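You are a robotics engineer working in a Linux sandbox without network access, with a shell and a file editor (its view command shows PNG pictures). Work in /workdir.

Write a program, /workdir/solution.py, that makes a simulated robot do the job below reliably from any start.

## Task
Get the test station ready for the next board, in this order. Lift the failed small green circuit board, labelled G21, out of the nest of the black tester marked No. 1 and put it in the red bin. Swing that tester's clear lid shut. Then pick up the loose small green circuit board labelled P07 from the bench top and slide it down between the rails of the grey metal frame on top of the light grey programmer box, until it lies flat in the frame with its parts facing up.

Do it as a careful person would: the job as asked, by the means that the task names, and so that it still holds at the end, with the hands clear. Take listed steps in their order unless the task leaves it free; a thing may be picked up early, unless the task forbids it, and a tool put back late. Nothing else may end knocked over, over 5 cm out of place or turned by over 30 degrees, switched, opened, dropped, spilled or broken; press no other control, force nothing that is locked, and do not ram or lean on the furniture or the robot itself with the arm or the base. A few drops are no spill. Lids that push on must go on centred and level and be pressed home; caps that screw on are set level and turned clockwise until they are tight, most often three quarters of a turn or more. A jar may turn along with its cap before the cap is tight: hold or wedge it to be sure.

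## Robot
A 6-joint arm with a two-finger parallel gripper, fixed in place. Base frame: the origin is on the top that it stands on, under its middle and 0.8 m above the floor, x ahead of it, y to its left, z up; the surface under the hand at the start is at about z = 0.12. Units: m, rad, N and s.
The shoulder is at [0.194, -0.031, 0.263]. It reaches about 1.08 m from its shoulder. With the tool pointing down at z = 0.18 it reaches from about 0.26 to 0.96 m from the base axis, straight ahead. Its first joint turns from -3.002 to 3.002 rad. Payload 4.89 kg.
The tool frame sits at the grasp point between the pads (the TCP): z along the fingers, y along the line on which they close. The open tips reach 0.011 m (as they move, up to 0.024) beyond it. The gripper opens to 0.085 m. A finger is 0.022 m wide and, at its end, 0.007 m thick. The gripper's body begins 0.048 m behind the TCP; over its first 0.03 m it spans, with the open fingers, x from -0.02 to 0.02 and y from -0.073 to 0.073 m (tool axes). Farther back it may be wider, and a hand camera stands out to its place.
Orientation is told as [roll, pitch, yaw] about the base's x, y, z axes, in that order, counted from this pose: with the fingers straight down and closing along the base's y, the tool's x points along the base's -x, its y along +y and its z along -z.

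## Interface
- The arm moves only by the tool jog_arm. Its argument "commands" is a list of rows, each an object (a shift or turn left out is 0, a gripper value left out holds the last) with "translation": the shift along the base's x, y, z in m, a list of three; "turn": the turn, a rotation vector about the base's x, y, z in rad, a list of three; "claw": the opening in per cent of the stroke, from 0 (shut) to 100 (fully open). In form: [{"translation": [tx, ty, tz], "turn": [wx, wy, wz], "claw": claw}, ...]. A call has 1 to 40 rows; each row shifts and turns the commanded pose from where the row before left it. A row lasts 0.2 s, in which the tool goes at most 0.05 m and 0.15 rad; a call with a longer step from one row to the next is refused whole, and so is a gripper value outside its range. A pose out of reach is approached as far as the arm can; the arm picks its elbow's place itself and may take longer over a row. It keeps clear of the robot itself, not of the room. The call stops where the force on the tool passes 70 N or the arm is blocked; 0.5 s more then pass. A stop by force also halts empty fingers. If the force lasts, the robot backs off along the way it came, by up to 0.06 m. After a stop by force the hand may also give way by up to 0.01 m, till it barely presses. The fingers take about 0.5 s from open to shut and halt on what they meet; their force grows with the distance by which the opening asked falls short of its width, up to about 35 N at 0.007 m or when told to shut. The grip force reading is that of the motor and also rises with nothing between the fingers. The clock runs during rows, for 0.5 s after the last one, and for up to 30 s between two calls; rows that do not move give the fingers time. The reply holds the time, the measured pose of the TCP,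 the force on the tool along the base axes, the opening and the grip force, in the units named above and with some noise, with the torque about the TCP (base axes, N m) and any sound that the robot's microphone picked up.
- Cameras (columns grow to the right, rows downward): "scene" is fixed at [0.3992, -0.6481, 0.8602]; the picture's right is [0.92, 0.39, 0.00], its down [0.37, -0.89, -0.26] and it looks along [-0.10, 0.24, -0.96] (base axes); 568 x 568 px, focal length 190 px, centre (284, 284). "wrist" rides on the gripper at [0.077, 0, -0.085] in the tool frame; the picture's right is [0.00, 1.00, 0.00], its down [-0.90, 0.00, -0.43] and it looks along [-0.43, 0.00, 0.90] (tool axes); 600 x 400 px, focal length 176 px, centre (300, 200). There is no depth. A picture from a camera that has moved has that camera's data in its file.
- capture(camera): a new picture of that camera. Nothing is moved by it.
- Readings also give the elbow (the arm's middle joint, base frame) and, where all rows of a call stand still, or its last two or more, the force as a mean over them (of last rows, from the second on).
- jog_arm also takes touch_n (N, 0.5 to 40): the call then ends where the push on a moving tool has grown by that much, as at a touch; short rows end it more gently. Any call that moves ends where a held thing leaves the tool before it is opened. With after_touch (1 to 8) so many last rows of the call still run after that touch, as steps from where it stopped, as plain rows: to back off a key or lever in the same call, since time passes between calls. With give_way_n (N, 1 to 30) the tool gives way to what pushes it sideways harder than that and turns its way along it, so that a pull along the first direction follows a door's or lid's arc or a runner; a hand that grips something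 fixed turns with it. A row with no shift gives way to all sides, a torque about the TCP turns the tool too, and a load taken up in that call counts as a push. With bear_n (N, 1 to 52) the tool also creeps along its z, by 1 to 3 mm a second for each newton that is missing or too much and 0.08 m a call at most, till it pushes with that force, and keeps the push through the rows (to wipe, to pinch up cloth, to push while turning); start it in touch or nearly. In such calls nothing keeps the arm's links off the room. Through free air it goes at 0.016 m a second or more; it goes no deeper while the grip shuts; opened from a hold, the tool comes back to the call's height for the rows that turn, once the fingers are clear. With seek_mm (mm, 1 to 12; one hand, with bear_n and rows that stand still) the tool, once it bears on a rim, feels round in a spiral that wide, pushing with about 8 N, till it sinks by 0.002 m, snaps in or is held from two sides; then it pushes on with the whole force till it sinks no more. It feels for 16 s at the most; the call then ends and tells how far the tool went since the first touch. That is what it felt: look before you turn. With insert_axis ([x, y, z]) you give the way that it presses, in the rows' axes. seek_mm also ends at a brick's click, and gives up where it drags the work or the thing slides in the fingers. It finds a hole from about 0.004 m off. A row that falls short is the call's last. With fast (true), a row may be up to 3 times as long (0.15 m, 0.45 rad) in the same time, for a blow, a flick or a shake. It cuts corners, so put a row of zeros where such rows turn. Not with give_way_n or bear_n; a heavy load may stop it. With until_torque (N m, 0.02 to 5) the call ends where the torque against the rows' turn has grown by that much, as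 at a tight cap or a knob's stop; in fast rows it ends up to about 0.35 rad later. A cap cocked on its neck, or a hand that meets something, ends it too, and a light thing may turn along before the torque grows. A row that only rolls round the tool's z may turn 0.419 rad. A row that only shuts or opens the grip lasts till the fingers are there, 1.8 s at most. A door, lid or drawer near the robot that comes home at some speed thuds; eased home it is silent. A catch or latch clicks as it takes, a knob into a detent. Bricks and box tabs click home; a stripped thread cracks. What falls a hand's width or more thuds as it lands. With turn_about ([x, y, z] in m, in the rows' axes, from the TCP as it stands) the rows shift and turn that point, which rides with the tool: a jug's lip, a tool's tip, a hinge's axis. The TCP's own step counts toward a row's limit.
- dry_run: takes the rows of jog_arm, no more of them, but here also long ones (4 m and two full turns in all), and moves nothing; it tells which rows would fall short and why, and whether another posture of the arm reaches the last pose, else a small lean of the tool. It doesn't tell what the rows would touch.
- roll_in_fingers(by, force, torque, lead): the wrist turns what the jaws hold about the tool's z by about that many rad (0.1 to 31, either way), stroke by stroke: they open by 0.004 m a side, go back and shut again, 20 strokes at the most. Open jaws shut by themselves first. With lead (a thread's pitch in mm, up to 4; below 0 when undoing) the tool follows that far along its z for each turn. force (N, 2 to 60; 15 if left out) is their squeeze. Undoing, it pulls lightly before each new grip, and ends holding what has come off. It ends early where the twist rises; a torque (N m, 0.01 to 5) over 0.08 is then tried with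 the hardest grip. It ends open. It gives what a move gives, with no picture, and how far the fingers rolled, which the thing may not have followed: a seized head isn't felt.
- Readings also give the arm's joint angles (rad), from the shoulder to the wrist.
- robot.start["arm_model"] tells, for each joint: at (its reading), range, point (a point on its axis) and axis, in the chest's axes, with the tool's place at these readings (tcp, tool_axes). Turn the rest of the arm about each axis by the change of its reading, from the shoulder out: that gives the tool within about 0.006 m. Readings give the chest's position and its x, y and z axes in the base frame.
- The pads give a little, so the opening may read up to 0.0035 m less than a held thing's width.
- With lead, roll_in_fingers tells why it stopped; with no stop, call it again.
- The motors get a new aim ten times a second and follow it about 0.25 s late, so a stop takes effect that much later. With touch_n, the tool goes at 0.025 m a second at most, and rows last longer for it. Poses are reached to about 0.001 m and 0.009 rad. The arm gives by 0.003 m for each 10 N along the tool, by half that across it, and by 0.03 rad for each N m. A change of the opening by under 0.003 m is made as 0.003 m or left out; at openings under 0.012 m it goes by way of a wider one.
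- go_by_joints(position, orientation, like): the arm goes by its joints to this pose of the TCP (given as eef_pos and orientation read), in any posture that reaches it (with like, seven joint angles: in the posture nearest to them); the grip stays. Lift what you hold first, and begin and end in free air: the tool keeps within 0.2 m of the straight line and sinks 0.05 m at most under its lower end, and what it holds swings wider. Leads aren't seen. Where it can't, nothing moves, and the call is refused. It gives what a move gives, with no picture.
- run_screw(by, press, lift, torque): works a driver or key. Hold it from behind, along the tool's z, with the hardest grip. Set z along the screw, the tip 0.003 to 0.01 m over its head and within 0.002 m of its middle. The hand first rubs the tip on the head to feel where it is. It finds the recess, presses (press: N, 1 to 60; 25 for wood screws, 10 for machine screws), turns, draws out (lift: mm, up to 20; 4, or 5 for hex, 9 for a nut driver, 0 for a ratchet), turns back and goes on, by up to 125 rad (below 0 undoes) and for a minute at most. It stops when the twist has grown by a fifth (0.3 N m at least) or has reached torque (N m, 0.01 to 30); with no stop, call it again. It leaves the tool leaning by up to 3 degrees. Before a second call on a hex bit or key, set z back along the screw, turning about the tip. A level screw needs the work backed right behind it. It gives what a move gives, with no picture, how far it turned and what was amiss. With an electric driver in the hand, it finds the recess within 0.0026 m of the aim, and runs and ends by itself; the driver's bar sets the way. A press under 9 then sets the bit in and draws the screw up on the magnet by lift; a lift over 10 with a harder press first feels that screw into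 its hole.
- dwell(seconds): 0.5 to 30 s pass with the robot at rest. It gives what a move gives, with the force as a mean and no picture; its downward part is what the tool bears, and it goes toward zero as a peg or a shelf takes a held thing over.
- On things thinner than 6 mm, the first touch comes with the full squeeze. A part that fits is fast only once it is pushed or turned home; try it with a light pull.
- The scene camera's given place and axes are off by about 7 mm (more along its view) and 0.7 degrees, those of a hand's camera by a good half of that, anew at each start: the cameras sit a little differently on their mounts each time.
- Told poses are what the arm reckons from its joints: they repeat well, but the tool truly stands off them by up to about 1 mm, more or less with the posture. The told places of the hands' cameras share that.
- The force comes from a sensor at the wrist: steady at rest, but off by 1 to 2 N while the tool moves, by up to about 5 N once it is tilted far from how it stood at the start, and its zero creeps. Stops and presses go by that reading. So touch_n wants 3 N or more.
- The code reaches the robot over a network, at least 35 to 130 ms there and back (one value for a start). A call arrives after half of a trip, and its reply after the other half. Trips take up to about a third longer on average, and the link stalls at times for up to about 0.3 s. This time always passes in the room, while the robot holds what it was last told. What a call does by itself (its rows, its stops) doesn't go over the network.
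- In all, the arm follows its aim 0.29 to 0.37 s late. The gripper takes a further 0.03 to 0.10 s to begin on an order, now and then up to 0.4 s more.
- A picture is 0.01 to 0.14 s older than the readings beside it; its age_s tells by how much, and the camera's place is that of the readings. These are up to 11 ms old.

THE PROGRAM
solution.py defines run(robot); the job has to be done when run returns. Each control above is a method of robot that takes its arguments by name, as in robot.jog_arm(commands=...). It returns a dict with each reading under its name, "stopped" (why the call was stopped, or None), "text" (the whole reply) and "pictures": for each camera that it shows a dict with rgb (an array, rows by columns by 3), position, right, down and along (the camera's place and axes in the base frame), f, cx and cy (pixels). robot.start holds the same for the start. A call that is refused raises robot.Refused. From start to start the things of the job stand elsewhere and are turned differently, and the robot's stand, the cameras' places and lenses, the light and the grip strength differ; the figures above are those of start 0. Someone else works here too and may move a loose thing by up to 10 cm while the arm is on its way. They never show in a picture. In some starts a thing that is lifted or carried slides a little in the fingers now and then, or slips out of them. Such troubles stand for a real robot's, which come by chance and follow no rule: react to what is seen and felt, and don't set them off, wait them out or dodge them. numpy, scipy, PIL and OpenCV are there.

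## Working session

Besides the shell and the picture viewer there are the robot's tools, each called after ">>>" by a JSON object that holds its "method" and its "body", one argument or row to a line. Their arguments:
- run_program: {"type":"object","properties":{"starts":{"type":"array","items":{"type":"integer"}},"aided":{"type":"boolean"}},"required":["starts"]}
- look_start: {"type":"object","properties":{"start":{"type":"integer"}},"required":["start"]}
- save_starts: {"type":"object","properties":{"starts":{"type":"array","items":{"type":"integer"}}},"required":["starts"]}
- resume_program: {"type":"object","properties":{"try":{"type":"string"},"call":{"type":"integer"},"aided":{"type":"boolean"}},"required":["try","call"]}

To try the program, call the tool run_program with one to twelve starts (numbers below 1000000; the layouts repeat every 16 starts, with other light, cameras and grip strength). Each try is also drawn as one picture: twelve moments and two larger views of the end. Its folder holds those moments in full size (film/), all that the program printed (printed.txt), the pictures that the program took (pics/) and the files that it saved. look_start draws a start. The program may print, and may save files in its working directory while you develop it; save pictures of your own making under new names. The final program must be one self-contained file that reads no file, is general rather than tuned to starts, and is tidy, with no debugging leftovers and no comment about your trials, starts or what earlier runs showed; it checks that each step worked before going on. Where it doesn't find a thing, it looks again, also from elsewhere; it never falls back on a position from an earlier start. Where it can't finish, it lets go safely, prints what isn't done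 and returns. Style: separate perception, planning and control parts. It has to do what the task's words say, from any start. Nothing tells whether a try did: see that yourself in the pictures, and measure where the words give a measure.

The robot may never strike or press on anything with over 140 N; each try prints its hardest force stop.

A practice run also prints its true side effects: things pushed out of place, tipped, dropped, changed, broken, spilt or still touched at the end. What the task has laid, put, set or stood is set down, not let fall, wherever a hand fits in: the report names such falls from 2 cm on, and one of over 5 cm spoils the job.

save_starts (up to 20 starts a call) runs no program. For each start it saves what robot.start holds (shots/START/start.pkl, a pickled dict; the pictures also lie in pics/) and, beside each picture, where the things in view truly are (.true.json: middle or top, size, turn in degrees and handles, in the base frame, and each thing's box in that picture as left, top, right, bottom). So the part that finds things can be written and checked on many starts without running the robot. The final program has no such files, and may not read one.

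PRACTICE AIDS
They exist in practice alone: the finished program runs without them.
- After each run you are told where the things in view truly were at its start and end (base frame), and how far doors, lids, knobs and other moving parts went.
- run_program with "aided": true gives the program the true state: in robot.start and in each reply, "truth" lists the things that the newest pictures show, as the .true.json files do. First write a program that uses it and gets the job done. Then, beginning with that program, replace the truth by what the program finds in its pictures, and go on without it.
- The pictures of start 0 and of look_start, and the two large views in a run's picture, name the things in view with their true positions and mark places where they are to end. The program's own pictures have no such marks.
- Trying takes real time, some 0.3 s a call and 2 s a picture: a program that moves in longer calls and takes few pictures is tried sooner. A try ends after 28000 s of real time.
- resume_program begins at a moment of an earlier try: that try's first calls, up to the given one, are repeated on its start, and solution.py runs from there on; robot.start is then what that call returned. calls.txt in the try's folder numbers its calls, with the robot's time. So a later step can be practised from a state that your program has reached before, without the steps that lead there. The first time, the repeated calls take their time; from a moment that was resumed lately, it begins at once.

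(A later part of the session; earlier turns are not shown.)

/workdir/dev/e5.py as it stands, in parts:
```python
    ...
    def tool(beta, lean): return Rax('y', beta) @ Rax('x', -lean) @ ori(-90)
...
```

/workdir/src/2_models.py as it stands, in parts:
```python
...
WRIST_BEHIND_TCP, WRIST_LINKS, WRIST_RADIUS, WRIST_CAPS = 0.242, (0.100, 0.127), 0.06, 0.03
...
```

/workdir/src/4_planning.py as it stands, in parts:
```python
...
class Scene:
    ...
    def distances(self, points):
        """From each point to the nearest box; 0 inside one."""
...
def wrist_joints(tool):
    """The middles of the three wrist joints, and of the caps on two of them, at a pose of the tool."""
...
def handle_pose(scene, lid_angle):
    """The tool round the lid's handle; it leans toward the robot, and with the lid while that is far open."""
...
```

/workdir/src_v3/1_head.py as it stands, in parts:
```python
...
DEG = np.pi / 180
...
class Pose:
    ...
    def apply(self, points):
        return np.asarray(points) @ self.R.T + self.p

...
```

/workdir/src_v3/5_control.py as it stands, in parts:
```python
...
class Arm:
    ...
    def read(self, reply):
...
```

```bash
cd /workdir && ls && ls src dev && diff -r src src_v3; cat mk.sh; cat dev/t6.py
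```

```text
__pycache__
dev
mk.sh
pics
runs
shots
solution.py
src
src_v1
src_v2
src_v3
start0
view
x.sh
dev:
base.py
bundle.py
cal.pkl
cal.py
ctx.py
ctx_out.py
cyc.py
cycG.py
cycP.py
dbg.py
e.py
e1.py
e2.py
e3.py
e4.py
e5.py
e6.py
e7.py
e8.py
ed.py
geo.py
grip.py
grip2.py
label.pkl
layouts.pkl
lib.py
mounts.pkl
show.py
stress.py
t1.py
t2.py
t3.py
t4.py
t5.py
t6.py
t_back.py
t_lab.py
t_label.py
t_spot.py
wire.py
x1.py
x2.py
x3.py
x4.py

src:
1_head.py
2_models.py
3_perception.py
4_planning.py
5_control.py
6_job.py
diff -r src/2_models.py src_v3/2_models.py
125c125
< WRIST_BEHIND_TCP, WRIST_LINKS, WRIST_RADIUS, WRIST_CAPS = 0.242, (0.100, 0.127), 0.06, 0.03
---
> WRIST_BEHIND_TCP, WRIST_LINKS, WRIST_RADIUS = 0.242, (0.100, 0.127), 0.045
diff -r src/4_planning.py src_v3/4_planning.py
85c85
<     """The middles of the three wrist joints, and of the caps on two of them, at a pose of the tool."""
---
>     """The middles of the three wrist joints at a pose of the tool."""
90,93c90,91
<     inward /= np.linalg.norm(inward)
<     second = centre + WRIST_LINKS[0] * inward
<     third = second - WRIST_LINKS[1] * sideways
<     return np.array([centre, second, third, second + WRIST_CAPS * inward, third - WRIST_CAPS * sideways])
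---
>     second = centre + WRIST_LINKS[0] * inward / np.linalg.norm(inward)
>     return np.array([centre, second, second - WRIST_LINKS[1] * sideways])
145,148c143,145
< def roomy_first(scene, opening, rated, place):
<     """Of the (cost, hold) pairs, the holds at which all but the fingertips stays clear; roomy and cheap ones first."""
<     hand, tight = hand_points(opening), []
<     body = hand[hand[:, 2] < tip_reach(opening) - 0.018]
---
> def roomy_first(scene, body, rated, place):
>     """Of the (cost, hold) pairs, the holds that keep the body clear of other things; roomy and cheap ones first."""
>     tight = []
179c176
<     return roomy_first(scene, OPEN_FOR_BOARD, rated, lambda grasp: [(pose @ grasp).raised(-0.002)])
---
>     return roomy_first(scene, body_points(OPEN_FOR_BOARD), rated, lambda grasp: [(pose @ grasp).raised(0.02)])
217c214,215
<     return roomy_first(scene, 0, rated, lambda touch: [(pose @ touch).shifted(way) for way in (0, goal.p - pose.p)])
---
>     return roomy_first(scene, hand_points(0), rated,
>                        lambda touch: [(pose @ touch).shifted(shift).raised(0.015) for shift in (0, goal.p - pose.p)])
#!/bin/sh
# mk.sh [final]
cd /workdir; cat src/[1-6]_*.py > solution.py
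[ "$1" = final ] || cat dev/dbg.py $1 >> solution.py
python -m py_compile solution.py
import sys,os
src=sys.argv[1]
code=open('/workdir/dev/lib.py').read().replace("/workdir/src/","/workdir/"+src+"/"); exec(code)
runs=[os.path.basename(d) for d in sorted(glob.glob('/workdir/runs/045_*')+glob.glob('/workdir/runs/040_*7[234]'))]+['029_start71']
for d in runs:
    sc=Run(d).scene; b=Board(sc.tester@NEST)
    g=next(plan_grasps(sc,b,0,0.006)); tips=g.apply((0,0,tip_reach(BOARD_WIDTH)))
    held=(g.raised(-0.0026)).inverse()@Pose((tips[0],0,0))
    ps=list(islice(plan_bin_poses(sc,held),25)); c=ps[0]@held
    hc=[sc.distances(wrist_joints(handle_pose(sc,a*DEG))).min()-WRIST_RADIUS for a in (128,90,45,0)]
    sc.lid_shut=True
    bb=Board(sc.programmer@level(0.15,0.3,0,0.5),False); bb=sc.settled(bb)
    gg=next(plan_grasps(sc,bb,-36*DEG,0),None)
    tp=plan_topples(sc,gg.inverse()) if gg else None
    print(d[4:],tips*1000,round(180-g.tilt/DEG),f'bin {len(ps)}:{(c.p[2]-BIN_FLOOR)*1000:.0f}mm/{c.tilt/DEG:.0f}','handle',np.round(min(hc),3),'topples',gg and round(180-gg.tilt/DEG),tp and len(tp))
```

```bash
cd /workdir && cat src/1_head.py src/2_*.py src/4_*.py
```

```text
"""Get the test station ready: board G21 into the red bin, the tester's lid shut, board P07 into the programmer.

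Parts: geometry, models of the things, perception, planning, control and the job.
Units are m and rad, except in the drawings of the models (mm) and where a name says degrees.
"""
from dataclasses import dataclass
from functools import cache, cached_property
from itertools import chain, islice, product

import cv2
import numpy as np
from scipy.optimize import least_squares, linprog, minimize
from scipy.spatial.transform import Rotation
from scipy.special import ndtr

MM = 0.001
DEG = np.pi / 180


class Trouble(Exception):
    """Something did not go as planned."""


class Slip(Trouble):
    """The held board has left the fingers, somewhere before a pose."""

    def __init__(self, pose):
        super().__init__("the board slipped out of the fingers")
        self.pose = pose


class Miss(Trouble):
    """A grasp did not take."""


class Lost(Trouble):
    """A thing is not to be seen from anywhere."""


# ---------------------------------------------------------------------------------------------------------------------
# Geometry
# ---------------------------------------------------------------------------------------------------------------------

def turn(axis, angle):
    return Rotation.from_euler(axis, angle).as_matrix()


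def wrap(angle):
    return (angle + np.pi) % (2 * np.pi) - np.pi


class Pose:
    """A place p and the axes R (columns) of a frame."""

    def __init__(self, p=(0, 0, 0), R=np.eye(3)):
        self.p, self.R = np.array(p, float), np.array(R, float)

    def __matmul__(self, other):
        return Pose(self.apply(other.p), self.R @ other.R)

    def inverse(self):
        return Pose(-self.p @ self.R, self.R.T)

    def apply(self, points):
        return np.asarray(points) @ self.R.T + self.p

    def local(self, points):
        return (np.asarray(points) - self.p) @ self.R

    def shifted(self, shift):
        return Pose(self.p + shift, self.R)

    def raised(self, height):
        return self.shifted((0, 0, height))

    def at_height(self, z):
        return self.raised(z - self.p[2])

    def nudged(self, step):
        """This pose after a shift (step[:3]) and a turn (step[3:]) in its own axes."""
        return self @ Pose(step[:3], Rotation.from_rotvec(step[3:]).as_matrix())

    def way_to(self, other):
        """The shift and the rotation vector, in the outer axes, that lead to the other pose."""
        return other.p - self.p, Rotation.from_matrix(other.R @ self.R.T).as_rotvec()

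    def near(self, other, distance, angle):
        shift, rotation = self.way_to(other)
        return np.linalg.norm(shift) <= distance and np.linalg.norm(rotation) <= angle

    @property
    def yaw(self):
        return np.arctan2(-self.R[0, 1], self.R[1, 1])

    @property
    def tilt(self):
        return np.arccos(np.clip(self.R[2, 2], -1, 1))


def level(x, y, z, yaw=0.0):
    return Pose((x, y, z), turn("z", yaw))


TOOL_DOWN = np.diag([-1.0, 1.0, -1.0])


def tool_pose(p, yaw=0.0, lean=0.0):
    """The tool pointing down; a positive lean about the closing line lifts the camera's side."""
    return Pose(p, turn("z", yaw) @ TOOL_DOWN @ turn("y", lean))


# ---------------------------------------------------------------------------------------------------------------------
# Models of the things
# ---------------------------------------------------------------------------------------------------------------------

@dataclass(eq=False)
class Drawing:
    """What the top of a thing looks like, in its own axes and in mm."""
    extent: tuple   # x from, x to, y from, y to
    height: float   # of the main face
    ground: tuple   # its colour
    shapes: list    # x, y, width, length, corner radius, colour
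    marks: list     # x, y, z, width, length of the patches that fix the pose
    layer: str = "rgb"  # of a view, in which it is looked for

    def paint(self, x, y, blur):
        picture = np.full(x.shape + (len(self.ground),), self.ground, float)
        for cx, cy, width, length, radius, colour in self.shapes:
            dx, dy = abs(x - cx) - width / 2 + radius, abs(y - cy) - length / 2 + radius
            outside = np.hypot(np.maximum(dx, 0), np.maximum(dy, 0)) + np.minimum(np.maximum(dx, dy), 0) - radius
            picture += ndtr(-outside / blur)[..., None] * (colour - picture)
        return picture.astype(np.float32)


def dots(places, size, colour):
    return [(x, y, size, size, size / 2, colour) for x, y, *_ in places]


BLACK, GREY, WHITE = (40, 40, 42), (135, 143, 143), (235, 235, 238)
GREEN, PALE_GREEN, GOLD, YELLOW = (125, 155, 105), (185, 200, 160), (225, 210, 140), (225, 205, 80)

# A board: origin under its middle, y toward the speaker.
BOARD_WIDTH, BOARD_THICKNESS = 0.056, 0.0043
BOARD_PADS = [*product((-20.7, -12.6, -4.3, 3.8), (7.4, -3.3)), *product((-20.7,), (-10.6, -19.3)),
              *product((3.8, 12.3, 20.3), (-10.6, -19.3, -36.1)), (20.3, -27.6)]
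BOARD = Drawing(
    extent=(-28, 28, -42, 42), height=4.3, ground=GREEN,
    shapes=[*dots(BOARD_PADS, 4.2, GOLD), *[(5.5 * k, -39.4, 3.3, 3.7, 0, GOLD) for k in range(-4, 5)],
            (-15.5, -32.1, 19, 9, 0, WHITE), (-15.5, -32.1, 15, 5.5, 0, (180, 180, 180)),
            (-12.2, -16.0, 7.8, 7.8, 0, BLACK), (8, -27, 5.3, 4.8, 0, BLACK), (-19, 2, 4.3, 3.8, 0, BLACK),
            (6.4, -13.6, 9, 3.6, 0, GREY), (19.9, 4.5, 14.2, 11.5, 0, BLACK),
            (-8.8, 26.8, 33.5, 23.5, 10.5, BLACK), (-8.8, 26.8, 26.6, 16.5, 7.2, PALE_GREEN)],
    marks=[(-8.8, 26.8, 9.1, 30, 20), (-12.2, -16, 4.8, 14, 14), (8, -27, 4.8, 11, 11), (-19, 2, 4.8, 10, 14),
           (-15.5, -32.1, 4.3, 23, 13), (12.3, -37, 4.3, 26, 9), (16.3, -15, 4.3, 16, 16), (-0.3, 2, 4.3, 16, 18)])
BOARD_LABEL = (-15.4, -32.1, 4.3, 16.2, 6.6)
BOARD_CORNERS = np.array([*product((-28, 28), (-42, 42), (0, 10))]) * MM
BOARD_UNDERSIDE = np.array([(x, y, 0) for x, y in product(range(-25, 26, 5), range(-39, 40, 6)) if x < 8 or y < 8]) * MM

# A board that lies face down, aslant on its speaker: origin on the top under its middle, y toward the speaker.
BACK_ON_LIGHT, BACK_ON_BLACK = (
    Drawing(extent=(-35, 35, -49, 48), height=8, ground=(255,), layer=layer, marks=[],
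            shapes=[(0.25, -16.25, 54.5, 51.5, 0, 0), (9, 24.5, 37, 30, 0, 0)]) for layer in ("red", "off_black"))
BACK_SLANT = 6 * DEG


@dataclass
class Board:
    pose: Pose
    face_up: bool = True

    def at(self, pose):
        return Board(pose, self.face_up)

    def underside(self):
        return self.pose.apply(BOARD_UNDERSIDE * (1 if self.face_up else -1, 1, 1))


# The programmer: origin on the bench under the middle of the frame.
PROGRAMMER_SCREWS = [*product((-39, -13, 13, 39), (-39, 39), (212,)), *product((-59,), (-18, 12, 37, 72), (200,)),
                     (-71, 87, 200), (-83, 87, 200), (-71, 100, 200), (39, 169, 200),
                     (-35, 90, 209), (41, 90, 209), (41, 64, 209)]
PROGRAMMER = Drawing(
    extent=(-160, 62, -86, 192), height=204, ground=GREY,
    shapes=[(-63.5, 53, 223, 250, 0, WHITE), (0, 0, 96, 94, 0, GREY), (10, 76, 44, 18, 0, BLACK),
            *dots(PROGRAMMER_SCREWS, 3, BLACK)],
    marks=[(*screw, 8, 8) for screw in PROGRAMMER_SCREWS])
SEAT = level(0, 0, 0.204, -np.pi / 2)   # of a board that lies in the frame
RAIL_TOP = 0.212
FLAT_TOP = np.array([-0.10, 0.075, 0.200])  # the middle of the free part of the case's top

# The tester: origin on the bench under the middle of the nest.
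TESTER_SCREWS = [*product((-31.7, 48.3), (90.2, -79.8), (131.8,)), *product((97,), (28.5, -51.5), (125,))]
TESTER = Drawing(
    extent=(-160, 125, -148, 181), height=122, ground=BLACK,
    shapes=[(-162, 16, 100, 340, 0, (170, 170, 170)), (-103, 13, 14, 70, 0, YELLOW), (-75, 152, 40, 27, 0, WHITE),
            (-21, -134, 26, 30, 0, WHITE), *dots(TESTER_SCREWS, 5, WHITE)],
    marks=[*[(*screw, 12, 12) for screw in TESTER_SCREWS], (-103, 13, 121, 16, 86), (-75, 152, 121, 52, 39)])
NEST = level(0, 0, 0.142, np.pi)        # of a board that lies in the nest
LID_HINGE = np.array([0.111, 0, 0.145])
LID_OPEN = 128 * DEG
HANDLE_RADIUS, HANDLE_WHEN_SHUT, HANDLE_THICKNESS = 0.169, 158.2 * DEG, 0.008

# The bin: origin under its middle, the low front toward -y.
BIN_HALF_WIDTH, BIN_HALF_LENGTH, BIN_HEIGHT, BIN_FRONT, BIN_FLOOR = 0.075, 0.1175, 0.125, 0.065, 0.004
BIN_INSIDE = np.array([0.068, 0.103])   # half width and half length of the free space

# What stands in the way, as upright boxes: x from, x to, y from, y to, top.
PROGRAMMER_BOXES = [
    (-0.175, 0.048, -0.072, 0.178, 0.200),      # the case
    (-0.130, 0.020, 0.178, 0.202, 0.130),       # its switches
    (-0.044, 0.044, -0.030, 0.030, 0.204),      # the frame's floor and rails
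    (-0.048, 0.048, -0.047, -0.030, RAIL_TOP), (-0.048, 0.048, 0.030, 0.047, RAIL_TOP),
    (-0.048, -0.044, -0.047, 0.047, RAIL_TOP), (0.044, 0.048, -0.047, 0.047, RAIL_TOP),
    (-0.040, 0.048, 0.055, 0.097, 0.212),       # the plate beside it
    (0.075, 0.282, -0.160, 0.118, 0.092),       # the interface box, its leads, its plugs and its lever
    (0.110, 0.250, 0.118, 0.162, 0.060), (0.170, 0.290, -0.160, -0.020, 0.180), (0.060, 0.130, -0.140, -0.050, 0.278),
    (-0.450, 0.190, 0.675, 1.000, 0.135),       # tester No. 2 and its open lid
    (0.160, 0.340, 0.700, 0.960, 0.280)]
TESTER_BOXES = [
    (-0.300, 0.125, -0.150, 0.185, 0.121), (-0.300, -0.113, -0.150, -0.012, 0.150),     # the case and its controls
    (-0.069, -0.057, -0.017, 0.017, 0.158),                                             # the lid's catch
    (-0.051, 0.076, -0.106, 0.118, 0.132), (-0.014, 0.032, -0.005, 0.043, 0.138),       # the nest's plate and pins
    (-0.029, -0.011, 0.036, 0.054, 0.142), (0.028, 0.046, 0.035, 0.054, 0.142),         # its pegs
    (-0.029, -0.011, -0.048, -0.028, 0.142), (0.022, 0.042, -0.048, -0.010, 0.142)]
OPEN_LID_BOXES = [(0.098, 0.130, -0.105, -0.070, 0.156), (0.098, 0.130, 0.070, 0.105, 0.156),   # hinges and slope
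                  *[(0.122 + 0.015 * k, 0.270, -0.125, 0.125, 0.175 + 0.02 * k) for k in range(6)]]
SHUT_LID_BOXES = [(-0.060, 0.130, -0.125, 0.125, 0.212)]
BIN_BOXES = [(-0.075, 0.075, -0.1175, 0.1175, BIN_FLOOR),
             (-0.075, -0.068, -0.1175, 0.1175, BIN_HEIGHT), (0.068, 0.075, -0.1175, 0.1175, BIN_HEIGHT),
             (-0.075, 0.075, -0.1175, -0.110, BIN_FRONT), (-0.075, 0.075, 0.103, 0.1175, BIN_HEIGHT)]

# The robot.
STROKE = 0.085
FINGER_HALF_WIDTH = 0.011
BASE_AXIS = np.array([0.06, 0.0])
WRIST_BEHIND_TCP, WRIST_LINKS, WRIST_RADIUS, WRIST_CAPS = 0.242, (0.100, 0.127), 0.06, 0.03
CAMERA_IN_TOOL = np.array([0.077, 0, -0.085])


def tip_reach(opening):
    """How far the fingertips lie beyond the TCP."""
    return np.interp(opening, (0, 0.038, 0.056, 0.065, 0.073, 0.085), (0.0238, 0.0228, 0.0199, 0.0178, 0.0155, 0.0108))


def box_surface(*sides, gap=0.008):
    axes = [np.linspace(low, high, int((high - low) / gap) + 2) for low, high in sides]
    points = np.array(list(product(*axes)))
    return points[np.isclose(points[:, :, None], sides).any(axis=(1, 2))]


@cache
def hand_points(opening):
    """Points on the outside of the hand, in the tool's axes."""
    half, tip, linkage = opening / 2, tip_reach(opening), 0.058 + 0.18 * opening
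    finger = box_surface((-FINGER_HALF_WIDTH, FINGER_HALF_WIDTH), (half, half + 0.008), (tip - 0.04, tip))
    return np.vstack([finger, finger * (1, -1, 1),
                      box_surface((-0.02, 0.02), (-linkage, linkage), (-0.095, -0.02)),
                      box_surface((-0.04, 0.04), (-0.04, 0.04), (-0.2, -0.06), gap=0.016),
                      box_surface((-0.057, -0.037), (-0.018, 0.018), (-0.13, -0.085)),      # connector
                      box_surface((0.04, 0.08), (-0.013, 0.013), (-0.135, -0.09)),          # camera and its bracket
                      box_surface((0.08, 0.107), (-0.013, 0.013), (-0.125, -0.081))])


# ---------------------------------------------------------------------------------------------------------------------
# Planning
# ---------------------------------------------------------------------------------------------------------------------

WORKING_RADIUS = 0.6
OPEN_FOR_BOARD = BOARD_WIDTH + 0.011
SHUT_ON_BOARD = BOARD_WIDTH - 0.007
ASIDE = 0.0045      # how far the shutting fingers may push a board
FINGERTIPS_WAY = np.array([*product((-11, -5, 0, 5, 11), (-42, -35, -29, 29, 35, 42), (0,))]) * MM     # as they shut


@dataclass
class Scene:
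    """What is known of the bench."""
    programmer: Pose = None
    tester: Pose = None
    bin: Pose = None
    lid_shut: bool = False

    def groups(self, with_lid):
        lid = [] if not with_lid else SHUT_LID_BOXES if self.lid_shut else OPEN_LID_BOXES
        groups = [(self.programmer, PROGRAMMER_BOXES), (self.bin, BIN_BOXES), (self.tester, TESTER_BOXES + lid)]
        return [(pose, boxes) for pose, boxes in groups if pose]

    def distances(self, points):
        """From each point to the nearest box; 0 inside one."""
        squares = np.full(len(points), 1.0)
        for pose, boxes in self.groups(with_lid=True):
            x, y, z = pose.local(points).T
            for x0, x1, y0, y1, top in boxes:
                squares = np.minimum(squares, (x - np.clip(x, x0, x1)) ** 2 + (y - np.clip(y, y0, y1)) ** 2
                                     + np.maximum(z - top, 0) ** 2)
        return np.sqrt(squares)

    def height_at(self, points):
        """The height of the top under each point; only its x and y count."""
        points = np.asarray(points)[..., :2]
        heights = np.zeros(points.shape[:-1])
        for pose, boxes in self.groups(with_lid=False):
            x, y = np.moveaxis((points - pose.p[:2]) @ pose.R[:2, :2], -1, 0)
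            for x0, x1, y0, y1, top in boxes:
                heights = np.maximum(heights, top * ((x0 <= x) & (x <= x1) & (y0 <= y) & (y <= y1)))
        return heights

    def settled(self, board):
        """The board at the same place and yaw, as low as it can lie on what is under it."""
        flat = level(*board.pose.p[:2], 0, board.pose.yaw)
        points = board.at(flat).underside()
        heights = self.height_at(points)
        bears = heights < self.height_at(flat.p) + 0.025
        x, y, _ = flat.local(points[bears]).T
        z, slope_x, slope_y = linprog([1, 0, 0], A_ub=-np.column_stack([np.ones_like(x), x, y]), b_ub=-heights[bears],
                                      bounds=[(0, None), (-0.5, 0.5), (-0.5, 0.5)]).x
        return board.at(flat @ Pose((0, 0, z), turn("xy", np.arctan([slope_y, -slope_x]))))

    def sunk(self, points):
        """How far the deepest of the points lies under a top; below 0 if all of them are free."""
        return np.max(self.height_at(points) - points[:, 2])

    def clearance(self, tool, body):
        """The least distance of the wrist and of the body's points (tool axes) from the things on the bench."""
        return min(self.distances(tool.apply(body)).min(), self.distances(wrist_joints(tool)).min() - WRIST_RADIUS)

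    def lowest_clear(self, tool, body, margin):
        """The pose of the tool, raised till the body keeps a margin from the things on the bench."""
        while self.clearance(tool, body) < margin:
            tool = tool.raised(0.005)
        return tool

    def in_bin(self, point):
        local = self.bin.local(point)
        return abs(local[0]) < BIN_HALF_WIDTH and abs(local[1]) < BIN_HALF_LENGTH and local[2] < BIN_FRONT


def polar(point):
    x, y = point[:2] - BASE_AXIS
    return np.array([np.hypot(x, y), np.arctan2(y, x)])


def from_polar(radius, bearing, z=0.0):
    return np.array([*(BASE_AXIS + radius * np.array([np.cos(bearing), np.sin(bearing)])), z])


def wrist_joints(tool):
    """The middles of the three wrist joints, and of the caps on two of them, at a pose of the tool."""
    centre = tool.apply((0, 0, -WRIST_BEHIND_TCP))
    radius, bearing = polar(centre)
    sideways = turn("z", bearing - np.arcsin(min(WRIST_LINKS[1] / radius, 1)))[:, 1]
    inward = np.cross(sideways, tool.R[:, 2])
    inward /= np.linalg.norm(inward)
    second = centre + WRIST_LINKS[0] * inward
    third = second - WRIST_LINKS[1] * sideways
    return np.array([centre, second, third, second + WRIST_CAPS * inward, third - WRIST_CAPS * sideways])


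def crowding(tool):
    """How far the wrist comes too near to the robot's stand."""
    return max(0.0, 0.30 - polar(tool.apply((0, 0, -WRIST_BEHIND_TCP)))[0])


def body_points(opening, held=None):
    points = hand_points(round(opening, 3))
    return np.vstack([points, held.apply(BOARD_CORNERS)]) if held else points


def sweep(start, goal, yaw_turn):
    """Poses on a curve round the base from start to goal, on which the tool turns about the vertical by yaw_turn."""
    rest = Rotation.from_matrix((turn("z", yaw_turn) @ start.R).T @ goal.R).as_rotvec()
    length = np.linalg.norm(goal.p[:2] - start.p[:2])
    count = int(np.clip(max(length / 0.04, (abs(yaw_turn) + np.linalg.norm(rest)) / 0.14) + 1, 1, 30))
    poses = []
    for t in np.linspace(0, 1, count + 1):
        axes = turn("z", t * yaw_turn) @ start.R @ Rotation.from_rotvec(t * rest).as_matrix()
        poses.append(Pose(from_polar(*(1 - t) * polar(start.p) + t * polar(goal.p)), axes))
    return poses


def plan_routes(scene, start, goal, body):
    """Ways to a goal: straight up, across as low as is clear, straight down. The shorter turn of the wrist first."""
    short = wrap(goal.yaw - start.yaw)
    for yaw_turn in (short, short - np.copysign(2 * np.pi, short)):
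        across = sweep(start, goal, yaw_turn)
        margin = np.clip(min(scene.clearance(start, body), scene.clearance(goal, body)), 0.012, 0.02) - 0.001
        height = max(start.p[2], goal.p[2])
        for pose in across:
            height = scene.lowest_clear(pose.at_height(height), body, margin).p[2]
        for extra in (0, 0.15):
            yield [pose.at_height(height + extra) for pose in across] + [goal]


def plan_draw_in(start):
    """Ways to draw in a stretched arm: at once, or after a swing round the base that takes it past its own stand."""
    radius, bearing = polar(start.p)
    for swing in (0, 0.15, 0.3, 0.45, 0.6, -0.15, -0.3):
        places = [*((radius, bearing + part) for part in np.linspace(0, swing, 9)), (WORKING_RADIUS, bearing + swing)]
        yield [Pose(from_polar(*place, start.p[2]), start.R) for place in places]


def viewpoint(target, height, yaw=0.0):
    """The tool pose that puts the camera above a target."""
    tool = tool_pose((target[0], target[1], height), yaw)
    return tool.shifted(-tool.R[:, 0] * (CAMERA_IN_TOOL[0] - 0.1 * (height - target[2])))


def roomy_first(scene, opening, rated, place):
    """Of the (cost, hold) pairs, the holds at which all but the fingertips stays clear; roomy and cheap ones first."""
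    hand, tight = hand_points(opening), []
    body = hand[hand[:, 2] < tip_reach(opening) - 0.018]
    for _, hold in sorted(rated, key=lambda item: item[0]):
        room = min(scene.clearance(tool, body) for tool in place(hold))
        if room > 0.011:
            yield hold
        elif room > 0.004:
            tight.append(hold)
    yield from tight


def plan_grasps(scene, board, best_lean=0.0, deepest=0.0):
    """Grasps by the long edges, as poses of the tool in a board's axes, the best first.

    The shut fingertips have to get about level with the board's underside. Where there is room they go deeper for a
    safer hold, if need be with the hand a little aside, so that they stay clear of what is under one edge."""
    pose, rated = board.pose, []
    across = np.arcsin(pose.R[2, 0])
    rolls = np.linspace(0, across, 3) if abs(across) > 3 * DEG else [0]
    asides = [x for x in (-ASIDE, ASIDE) if deepest and scene.sunk(board.underside() + x * pose.R[:, 0]) < 0.001]
    for side, lean, along, roll, aside in product((0, np.pi), np.arange(-36, 37, 6) * DEG, np.arange(-34, 3, 6) * MM,
                                                  rolls, [0, *asides]):
        low = BOARD_WIDTH / 2 * abs(np.sin(roll))
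        tips = Pose((aside, along, FINGER_HALF_WIDTH * abs(np.sin(lean)) - low), turn("y", roll))
        tips = tips @ tool_pose((0, 0, 0), np.pi / 2 + side, lean)
        short = scene.sunk((pose @ tips).apply(FINGERTIPS_WAY))
        if short < BOARD_THICKNESS / 2:
            depth = np.clip(-short - 0.004, 0, deepest)
            grasp = (tips @ Pose((0, 0, -tip_reach(BOARD_WIDTH)))).raised(-depth)
            awkward = abs(lean - best_lean) / (12 * DEG) + 0.2 * side + 50 * abs(along + 0.016) + 5 * abs(roll)
            shallow = 1500 * max(short, -0.002) - 400 * depth
            rated.append((awkward + shallow + 100 * abs(aside) + 100 * crowding(pose @ grasp), grasp))
    return roomy_first(scene, OPEN_FOR_BOARD, rated, lambda grasp: [(pose @ grasp).raised(-0.002)])


def plan_lift(scene, tool, held):
    """Tool poses that lift a board straight up, or else first draw it out from under what is over it."""
    def room(poses):
        return min(scene.clearance(pose, held.apply(BOARD_CORNERS)) for pose in poses[1:])

    def drawn_out(direction):
        way = (0, 0, 0.008), (0.025, 0, 0.018), (0.025, 0, 0.03)
        return [tool.shifted(turn("z", direction) @ shift) for shift in way]

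    straight = [tool.raised(height) for height in (0.005, 0.02, 0.025)]
    return straight[-1:] if room(straight) > 0 else max(map(drawn_out, np.arange(0, 360, 45) * DEG), key=room)


def plan_slide_goals(scene, board):
    """Places to which a board can be slid, never against an edge or off a top, and be grasped; the nearest first."""
    step, start = 0.005, scene.settled(board)
    ends = {direction: start for direction in range(0, 360, 30)}
    for count in range(1, 25):
        for direction, before in list(ends.items()):
            pushed = before.at(before.pose.shifted(step * turn("z", direction * DEG)[:, 0]))
            after = scene.settled(pushed)
            if scene.sunk(pushed.underside()) > 0.003 or after.pose.p[2] < start.pose.p[2] - 0.025:
                del ends[direction]
                continue
            ends[direction] = after
            if count % 6 == 0 and after.pose.tilt < 8 * DEG and next(plan_grasps(scene, after), None):
                yield after.pose


def plan_touches(scene, pose, goal):
    """Poses (in a board's axes) of the shut fingers on it, clear of other things at both ends of a slide."""
    rated = []
    for x, yaw, lean in product((0, -0.016, 0.016), np.arange(0, 360, 45) * DEG, np.array([0, 12, 24]) * DEG):
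        touch = pose.inverse() @ tool_pose(pose.apply((x, -0.01, 0.007)), yaw, lean) @ Pose((0, 0, -tip_reach(0)))
        rated.append((lean / (12 * DEG) + 50 * abs(x) + 100 * crowding(pose @ touch), touch))
    return roomy_first(scene, 0, rated, lambda touch: [(pose @ touch).shifted(way) for way in (0, goal.p - pose.p)])


def plan_topples(scene, held):
    """Tool poses at which a board held face down stands on end on the programmer, about to topple onto its back."""
    body, rated = body_points(OPEN_FOR_BOARD), []
    for end, yaw in product((1, -1), np.arange(0, 360, 15) * DEG):
        landing = scene.programmer @ level(*FLAT_TOP, yaw)
        standing = Pose(R=turn("x", end * 105 * DEG - BACK_SLANT))
        corners = standing.apply(BOARD_CORNERS)
        foot = corners[corners[:, 2].argmin()] * (0, 1, 1)
        tool = landing @ standing.shifted((0, end * 0.042, 0) - foot) @ held.inverse()
        if scene.clearance(tool, body) > 0.004 and tool.R[2, 2] < -0.05:
            outward = tool.R[:2, 2] @ turn("z", polar(tool.p)[1])[:2, 0]
            rated.append((tool.R[2, 2] - outward, tool))
    return [tool for _, tool in sorted(rated, key=lambda item: item[0])]


def plan_bin_poses(scene, held):
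    """Tool poses in the bin's axes at which the held board is down in the bin and the hand clear of it, best first."""
    body, board, rated = body_points(OPEN_FOR_BOARD, held), held.apply(BOARD_CORNERS), []
    for side, swing, lean, roll, gap in product((0, np.pi), np.array([0, -15, 15]) * DEG, np.arange(-12, 37, 4) * DEG,
                                                np.array([0, -8, 8]) * DEG, (0.001, 0.008, 0.02)):
        tool = tool_pose((0, 0, 0), side + swing, lean) @ Pose(R=turn("x", roll))
        tool = tool.raised(BIN_FLOOR + gap - tool.apply(body)[:, 2].min())
        points = tool.apply(body)
        sunk = points[points[:, 2] < BIN_HEIGHT + 0.005, :2]
        low, high = -BIN_INSIDE - sunk.min(axis=0), BIN_INSIDE - sunk.max(axis=0)
        slack = min(high - low) / 2
        fall = tool.apply(board)[::2, 2].mean() - BIN_FLOOR
        if slack < 0.004 or fall > 0.04:
            continue
        margin = min(slack, 0.009)
        for x, y in product(*np.linspace(low + margin, high - margin, 3).T):
            pose = tool.shifted((x, y, 0))
            room = min(x - low[0], high[0] - x, y - low[1], high[1] - y, 0.02)
            cost = 60 * gap + 300 * max(0.0, fall - 0.016) - 50 * room + abs(roll) + 100 * crowding(scene.bin @ pose)
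            rated.append((cost, pose))
    rated.sort(key=lambda item: item[0])
    return (pose for _, pose in rated if scene.clearance((scene.bin @ pose).raised(0.005), body) > 0.004)


def handle_pose(scene, lid_angle):
    """The tool round the lid's handle; it leans toward the robot, and with the lid while that is far open."""
    around = HANDLE_WHEN_SHUT - lid_angle
    bar = LID_HINGE + HANDLE_RADIUS * np.array([np.cos(around), 0, np.sin(around)])
    with_lid = np.interp(lid_angle, (30 * DEG, LID_OPEN), (0, 30 * DEG))
    axes = turn("y", with_lid) @ tool_pose(bar, -np.pi / 2, -20 * DEG).R
    return scene.tester @ Pose(bar, axes) @ Pose((0, 0, -0.012))
```

```bash
cd /workdir && python - <<'E'
exec(open('dev/ed.py').read())
import re
s=open('src/2_models.py').read()
s=s.replace("WRIST_BEHIND_TCP, WRIST_LINKS, WRIST_RADIUS, WRIST_CAPS = 0.242, (0.100, 0.127), 0.06, 0.03","WRIST_BEHIND_TCP, WRIST_LINKS, WRIST_CAPS = 0.242, (0.100, 0.127), 0.03\nWRIST_RADII = np.array([0.045, 0.045, 0.06, 0.045, 0.06])     # of the balls that stand for its joints and their caps")
open('src/2_models.py','w').write(s)
s=open('src/4_planning.py').read()
s=s.replace("        return min(self.distances(tool.apply(body)).min(), self.distances(wrist_joints(tool)).min() - WRIST_RADIUS)","        return min(self.distances(tool.apply(body)).min(), min(self.distances(wrist_joints(tool)) - WRIST_RADII))")
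open('src/4_planning.py','w').write(s)
s=open('dev/t6.py').read()
s=s.replace("hc=[sc.distances(wrist_joints(handle_pose(sc,a*DEG))).min()-WRIST_RADIUS for","hc=[(sc.distances(wrist_joints(handle_pose(sc,a*DEG)))-(WRIST_RADII if src=='src' else WRIST_RADIUS)).min() for")
open('dev/t6.py','w').write(s)
E
grep -n WRIST_RADI src/* dev/*.py; (python dev/t6.py src > /tmp/a.txt 2>&1 & python dev/t6.py src_v3 > /tmp/b.txt 2>&1; wait); cat /tmp/a.txt; echo; cat /tmp/b.txt
```

```text
src/2_models.py:126:WRIST_RADII = np.array([0.045, 0.045, 0.06, 0.045, 0.06])     # of the balls that stand for its joints and their caps
src/4_planning.py:62:        return min(self.distances(tool.apply(body)).min(), min(self.distances(wrist_joints(tool)) - WRIST_RADII))
dev/t6.py:10:    hc=[(sc.distances(wrist_joints(handle_pose(sc,a*DEG)))-(WRIST_RADII if src=='src' else WRIST_RADIUS)).min() for a in (128,90,45,0)]
start72 [ -4.5 -16.   -6. ] 0 bin 25:15mm/20 handle 0.085 topples 12 []
start73 [ -4.5 -16.   -6. ] 0 bin 25:13mm/16 handle 0.089 topples 12 []
start74 [ -4.5 -16.   -6. ] 0 bin 25:13mm/16 handle 0.089 topples 24 []
start75 [ -4.5 -16.   -6. ] 0 bin 25:13mm/16 handle 0.083 topples 12 []
start76 [ -4.5 -16.   -6. ] 0 bin 25:13mm/16 handle 0.08 topples 30 3
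start77 [ -4.5 -16.   -6. ] 0 bin 25:13mm/16 handle 0.089 topples 24 []
start78 [ -4.5 -16.   -6. ] 0 bin 25:13mm/16 handle 0.085 topples 24 []
start79 [ -4.5 -16.   -6. ] 0 bin 25:13mm/16 handle 0.089 topples 36 24
start80 [ -4.5 -16.   -6. ] 0 bin 25:13mm/16 handle 0.089 topples 12 []
start81 [ -4.5 -16.   -6. ] 0 bin 25:13mm/16 handle 0.079 topples 12 []
start82 [ -4.5 -16.   -6. ] 0 bin 25:13mm/16 handle 0.089 topples 24 []
start83 [ -4.5 -16.   -6. ] 0 bin 25:13mm/16 handle 0.087 topples 24 []
start84 [ -4.5 -16.   -6. ] 0 bin 25:13mm/16 handle 0.085 topples 24 []
start85 [ -4.5 -16.   -6. ] 0 bin 25:13mm/16 handle 0.084 topples 24 []
start86 [ -4.5 -16.   -6. ] 0 bin 25:13mm/16 handle 0.083 topples 30 17
start71 [ -4.5 -16.   -6. ] 0 bin 25:13mm/16 handle 0.085 topples 24 []

start72 [ -4.5 -16.   -6. ] 0 bin 25:15mm/20 handle 0.1 topples 24 15
start73 [ -4.5 -16.   -6. ] 0 bin 25:13mm/16 handle 0.104 topples 24 14
start74 [ -4.5 -16.   -6. ] 0 bin 25:13mm/16 handle 0.104 topples 24 14
start75 [ -4.5 -16.   -6. ] 0 bin 25:13mm/16 handle 0.098 topples 24 15
start76 [ -4.5 -16.   -6. ] 0 bin 25:13mm/16 handle 0.095 topples 30 3
start77 [ -4.5 -16.   -6. ] 0 bin 25:13mm/16 handle 0.104 topples 24 14
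start78 [ -4.5 -16.   -6. ] 0 bin 25:13mm/16 handle 0.1 topples 24 15
start79 [ -4.5 -16.   -6. ] 0 bin 25:13mm/16 handle 0.104 topples 36 24
start80 [ -4.5 -16.   -6. ] 0 bin 25:13mm/16 handle 0.104 topples 24 14
start81 [ -4.5 -16.   -6. ] 0 bin 25:13mm/16 handle 0.094 topples 24 15
start82 [ -4.5 -16.   -6. ] 0 bin 25:13mm/16 handle 0.104 topples 24 14
start83 [ -4.5 -16.   -6. ] 0 bin 25:13mm/16 handle 0.102 topples 24 14
start84 [ -4.5 -16.   -6. ] 0 bin 25:13mm/16 handle 0.1 topples 24 15
start85 [ -4.5 -16.   -6. ] 0 bin 25:13mm/16 handle 0.099 topples 24 15
start86 [ -4.5 -16.   -6. ] 0 bin 25:13mm/16 handle 0.098 topples 24 15
start71 [ -4.5 -16.   -6. ] 0 bin 25:13mm/16 handle 0.1 topples 24 15
```

```bash
cd /workdir && cat src/5_*.py
```

```text
# ---------------------------------------------------------------------------------------------------------------------
# Control
# ---------------------------------------------------------------------------------------------------------------------

FAST, GENTLE, CREEP = 0.048, 0.02, 0.003    # m a row
ROW_TURN, ROWS_IN_A_CALL = 0.145, 40
GIVE = 0.0003                               # m for each N along the tool


def rows_between(poses, step, step_turn=ROW_TURN):
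    rows = []
    for before, after in zip(poses, poses[1:]):
        shift, rotation = before.way_to(after)
        count = int(np.ceil(max(np.linalg.norm(shift) / step, np.linalg.norm(rotation) / step_turn, 0.5)))
        rows += [dict(translation=(shift / count).tolist(), turn=(rotation / count).tolist()) for _ in range(count)]
    return rows


class Arm:
    """Moves the robot and keeps its latest readings."""

    def __init__(self, robot):
        self.robot = robot
        self.held = None    # the pose of the held board in the tool's axes
        self.clicks = 0
        self.read(robot.start)

    def read(self, reply):
        self.pose = Pose(reply["eef_pos"], Rotation.from_euler("xyz", reply["orientation"]).as_matrix() @ TOOL_DOWN)
        self.opening, self.force = reply["opening"], np.array(reply["force"])
        self.clicks += any("heard" in line and "click" in line for line in reply["text"].splitlines())
        if self.held and not self.grips(BOARD_WIDTH):
            pose, self.held = self.pose @ self.held, None
            raise Slip(pose)
        return reply["stopped"]

    def grips(self, width):
        return abs(self.opening - width) < 0.004

    def picture(self):
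        return self.robot.capture(camera="wrist")["pictures"]["wrist"]

    def reaches(self, poses):
        rows = rows_between([self.pose, *poses], 1.0, np.pi)
        try:
            return "every row is in reach" in self.robot.dry_run(commands=rows)["text"]
        except self.robot.Refused:
            return False

    def run_rows(self, rows, **options):
        for first in range(0, len(rows), ROWS_IN_A_CALL):
            stopped = self.read(self.robot.jog_arm(commands=rows[first:first + ROWS_IN_A_CALL], **options))
            if stopped:
                return stopped
        return None

    def move(self, poses, step=FAST):
        """Go through free air along the poses."""
        stopped = self.run_rows(rows_between([self.pose, *poses], step))
        if stopped or not self.pose.near(poses[-1], 0.005, 2 * DEG):
            raise Trouble(f"the arm did not get through ({stopped or 'out of reach'})")

    def feel(self, pose, step=CREEP, force=3):
        """Go toward a pose till something is touched; returns how far short of the pose the tool stopped."""
        self.run_rows(rows_between([self.pose, pose], step), touch_n=force)
        return np.linalg.norm(pose.p - self.pose.p)

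    def guide(self, poses, step=GENTLE):
        """Shift the arm's aim as the poses do, however far a load has pushed the tool off it."""
        stopped = self.run_rows(rows_between(poses, step))
        if stopped:
            raise Trouble(f"the arm was stopped ({stopped})")

    def drag(self, shift, force=5):
        """Shift the tool while it keeps pressing on what it touches, till something stands in the way."""
        self.run_rows(rows_between([self.pose, self.pose.shifted(shift)], CREEP), bear_n=force, touch_n=12)

    def set_fingers(self, opening):
        self.run_rows([dict(claw=100 * opening / STROKE)])

    def let_go(self, opening):
        self.held = None
        self.set_fingers(opening)
```

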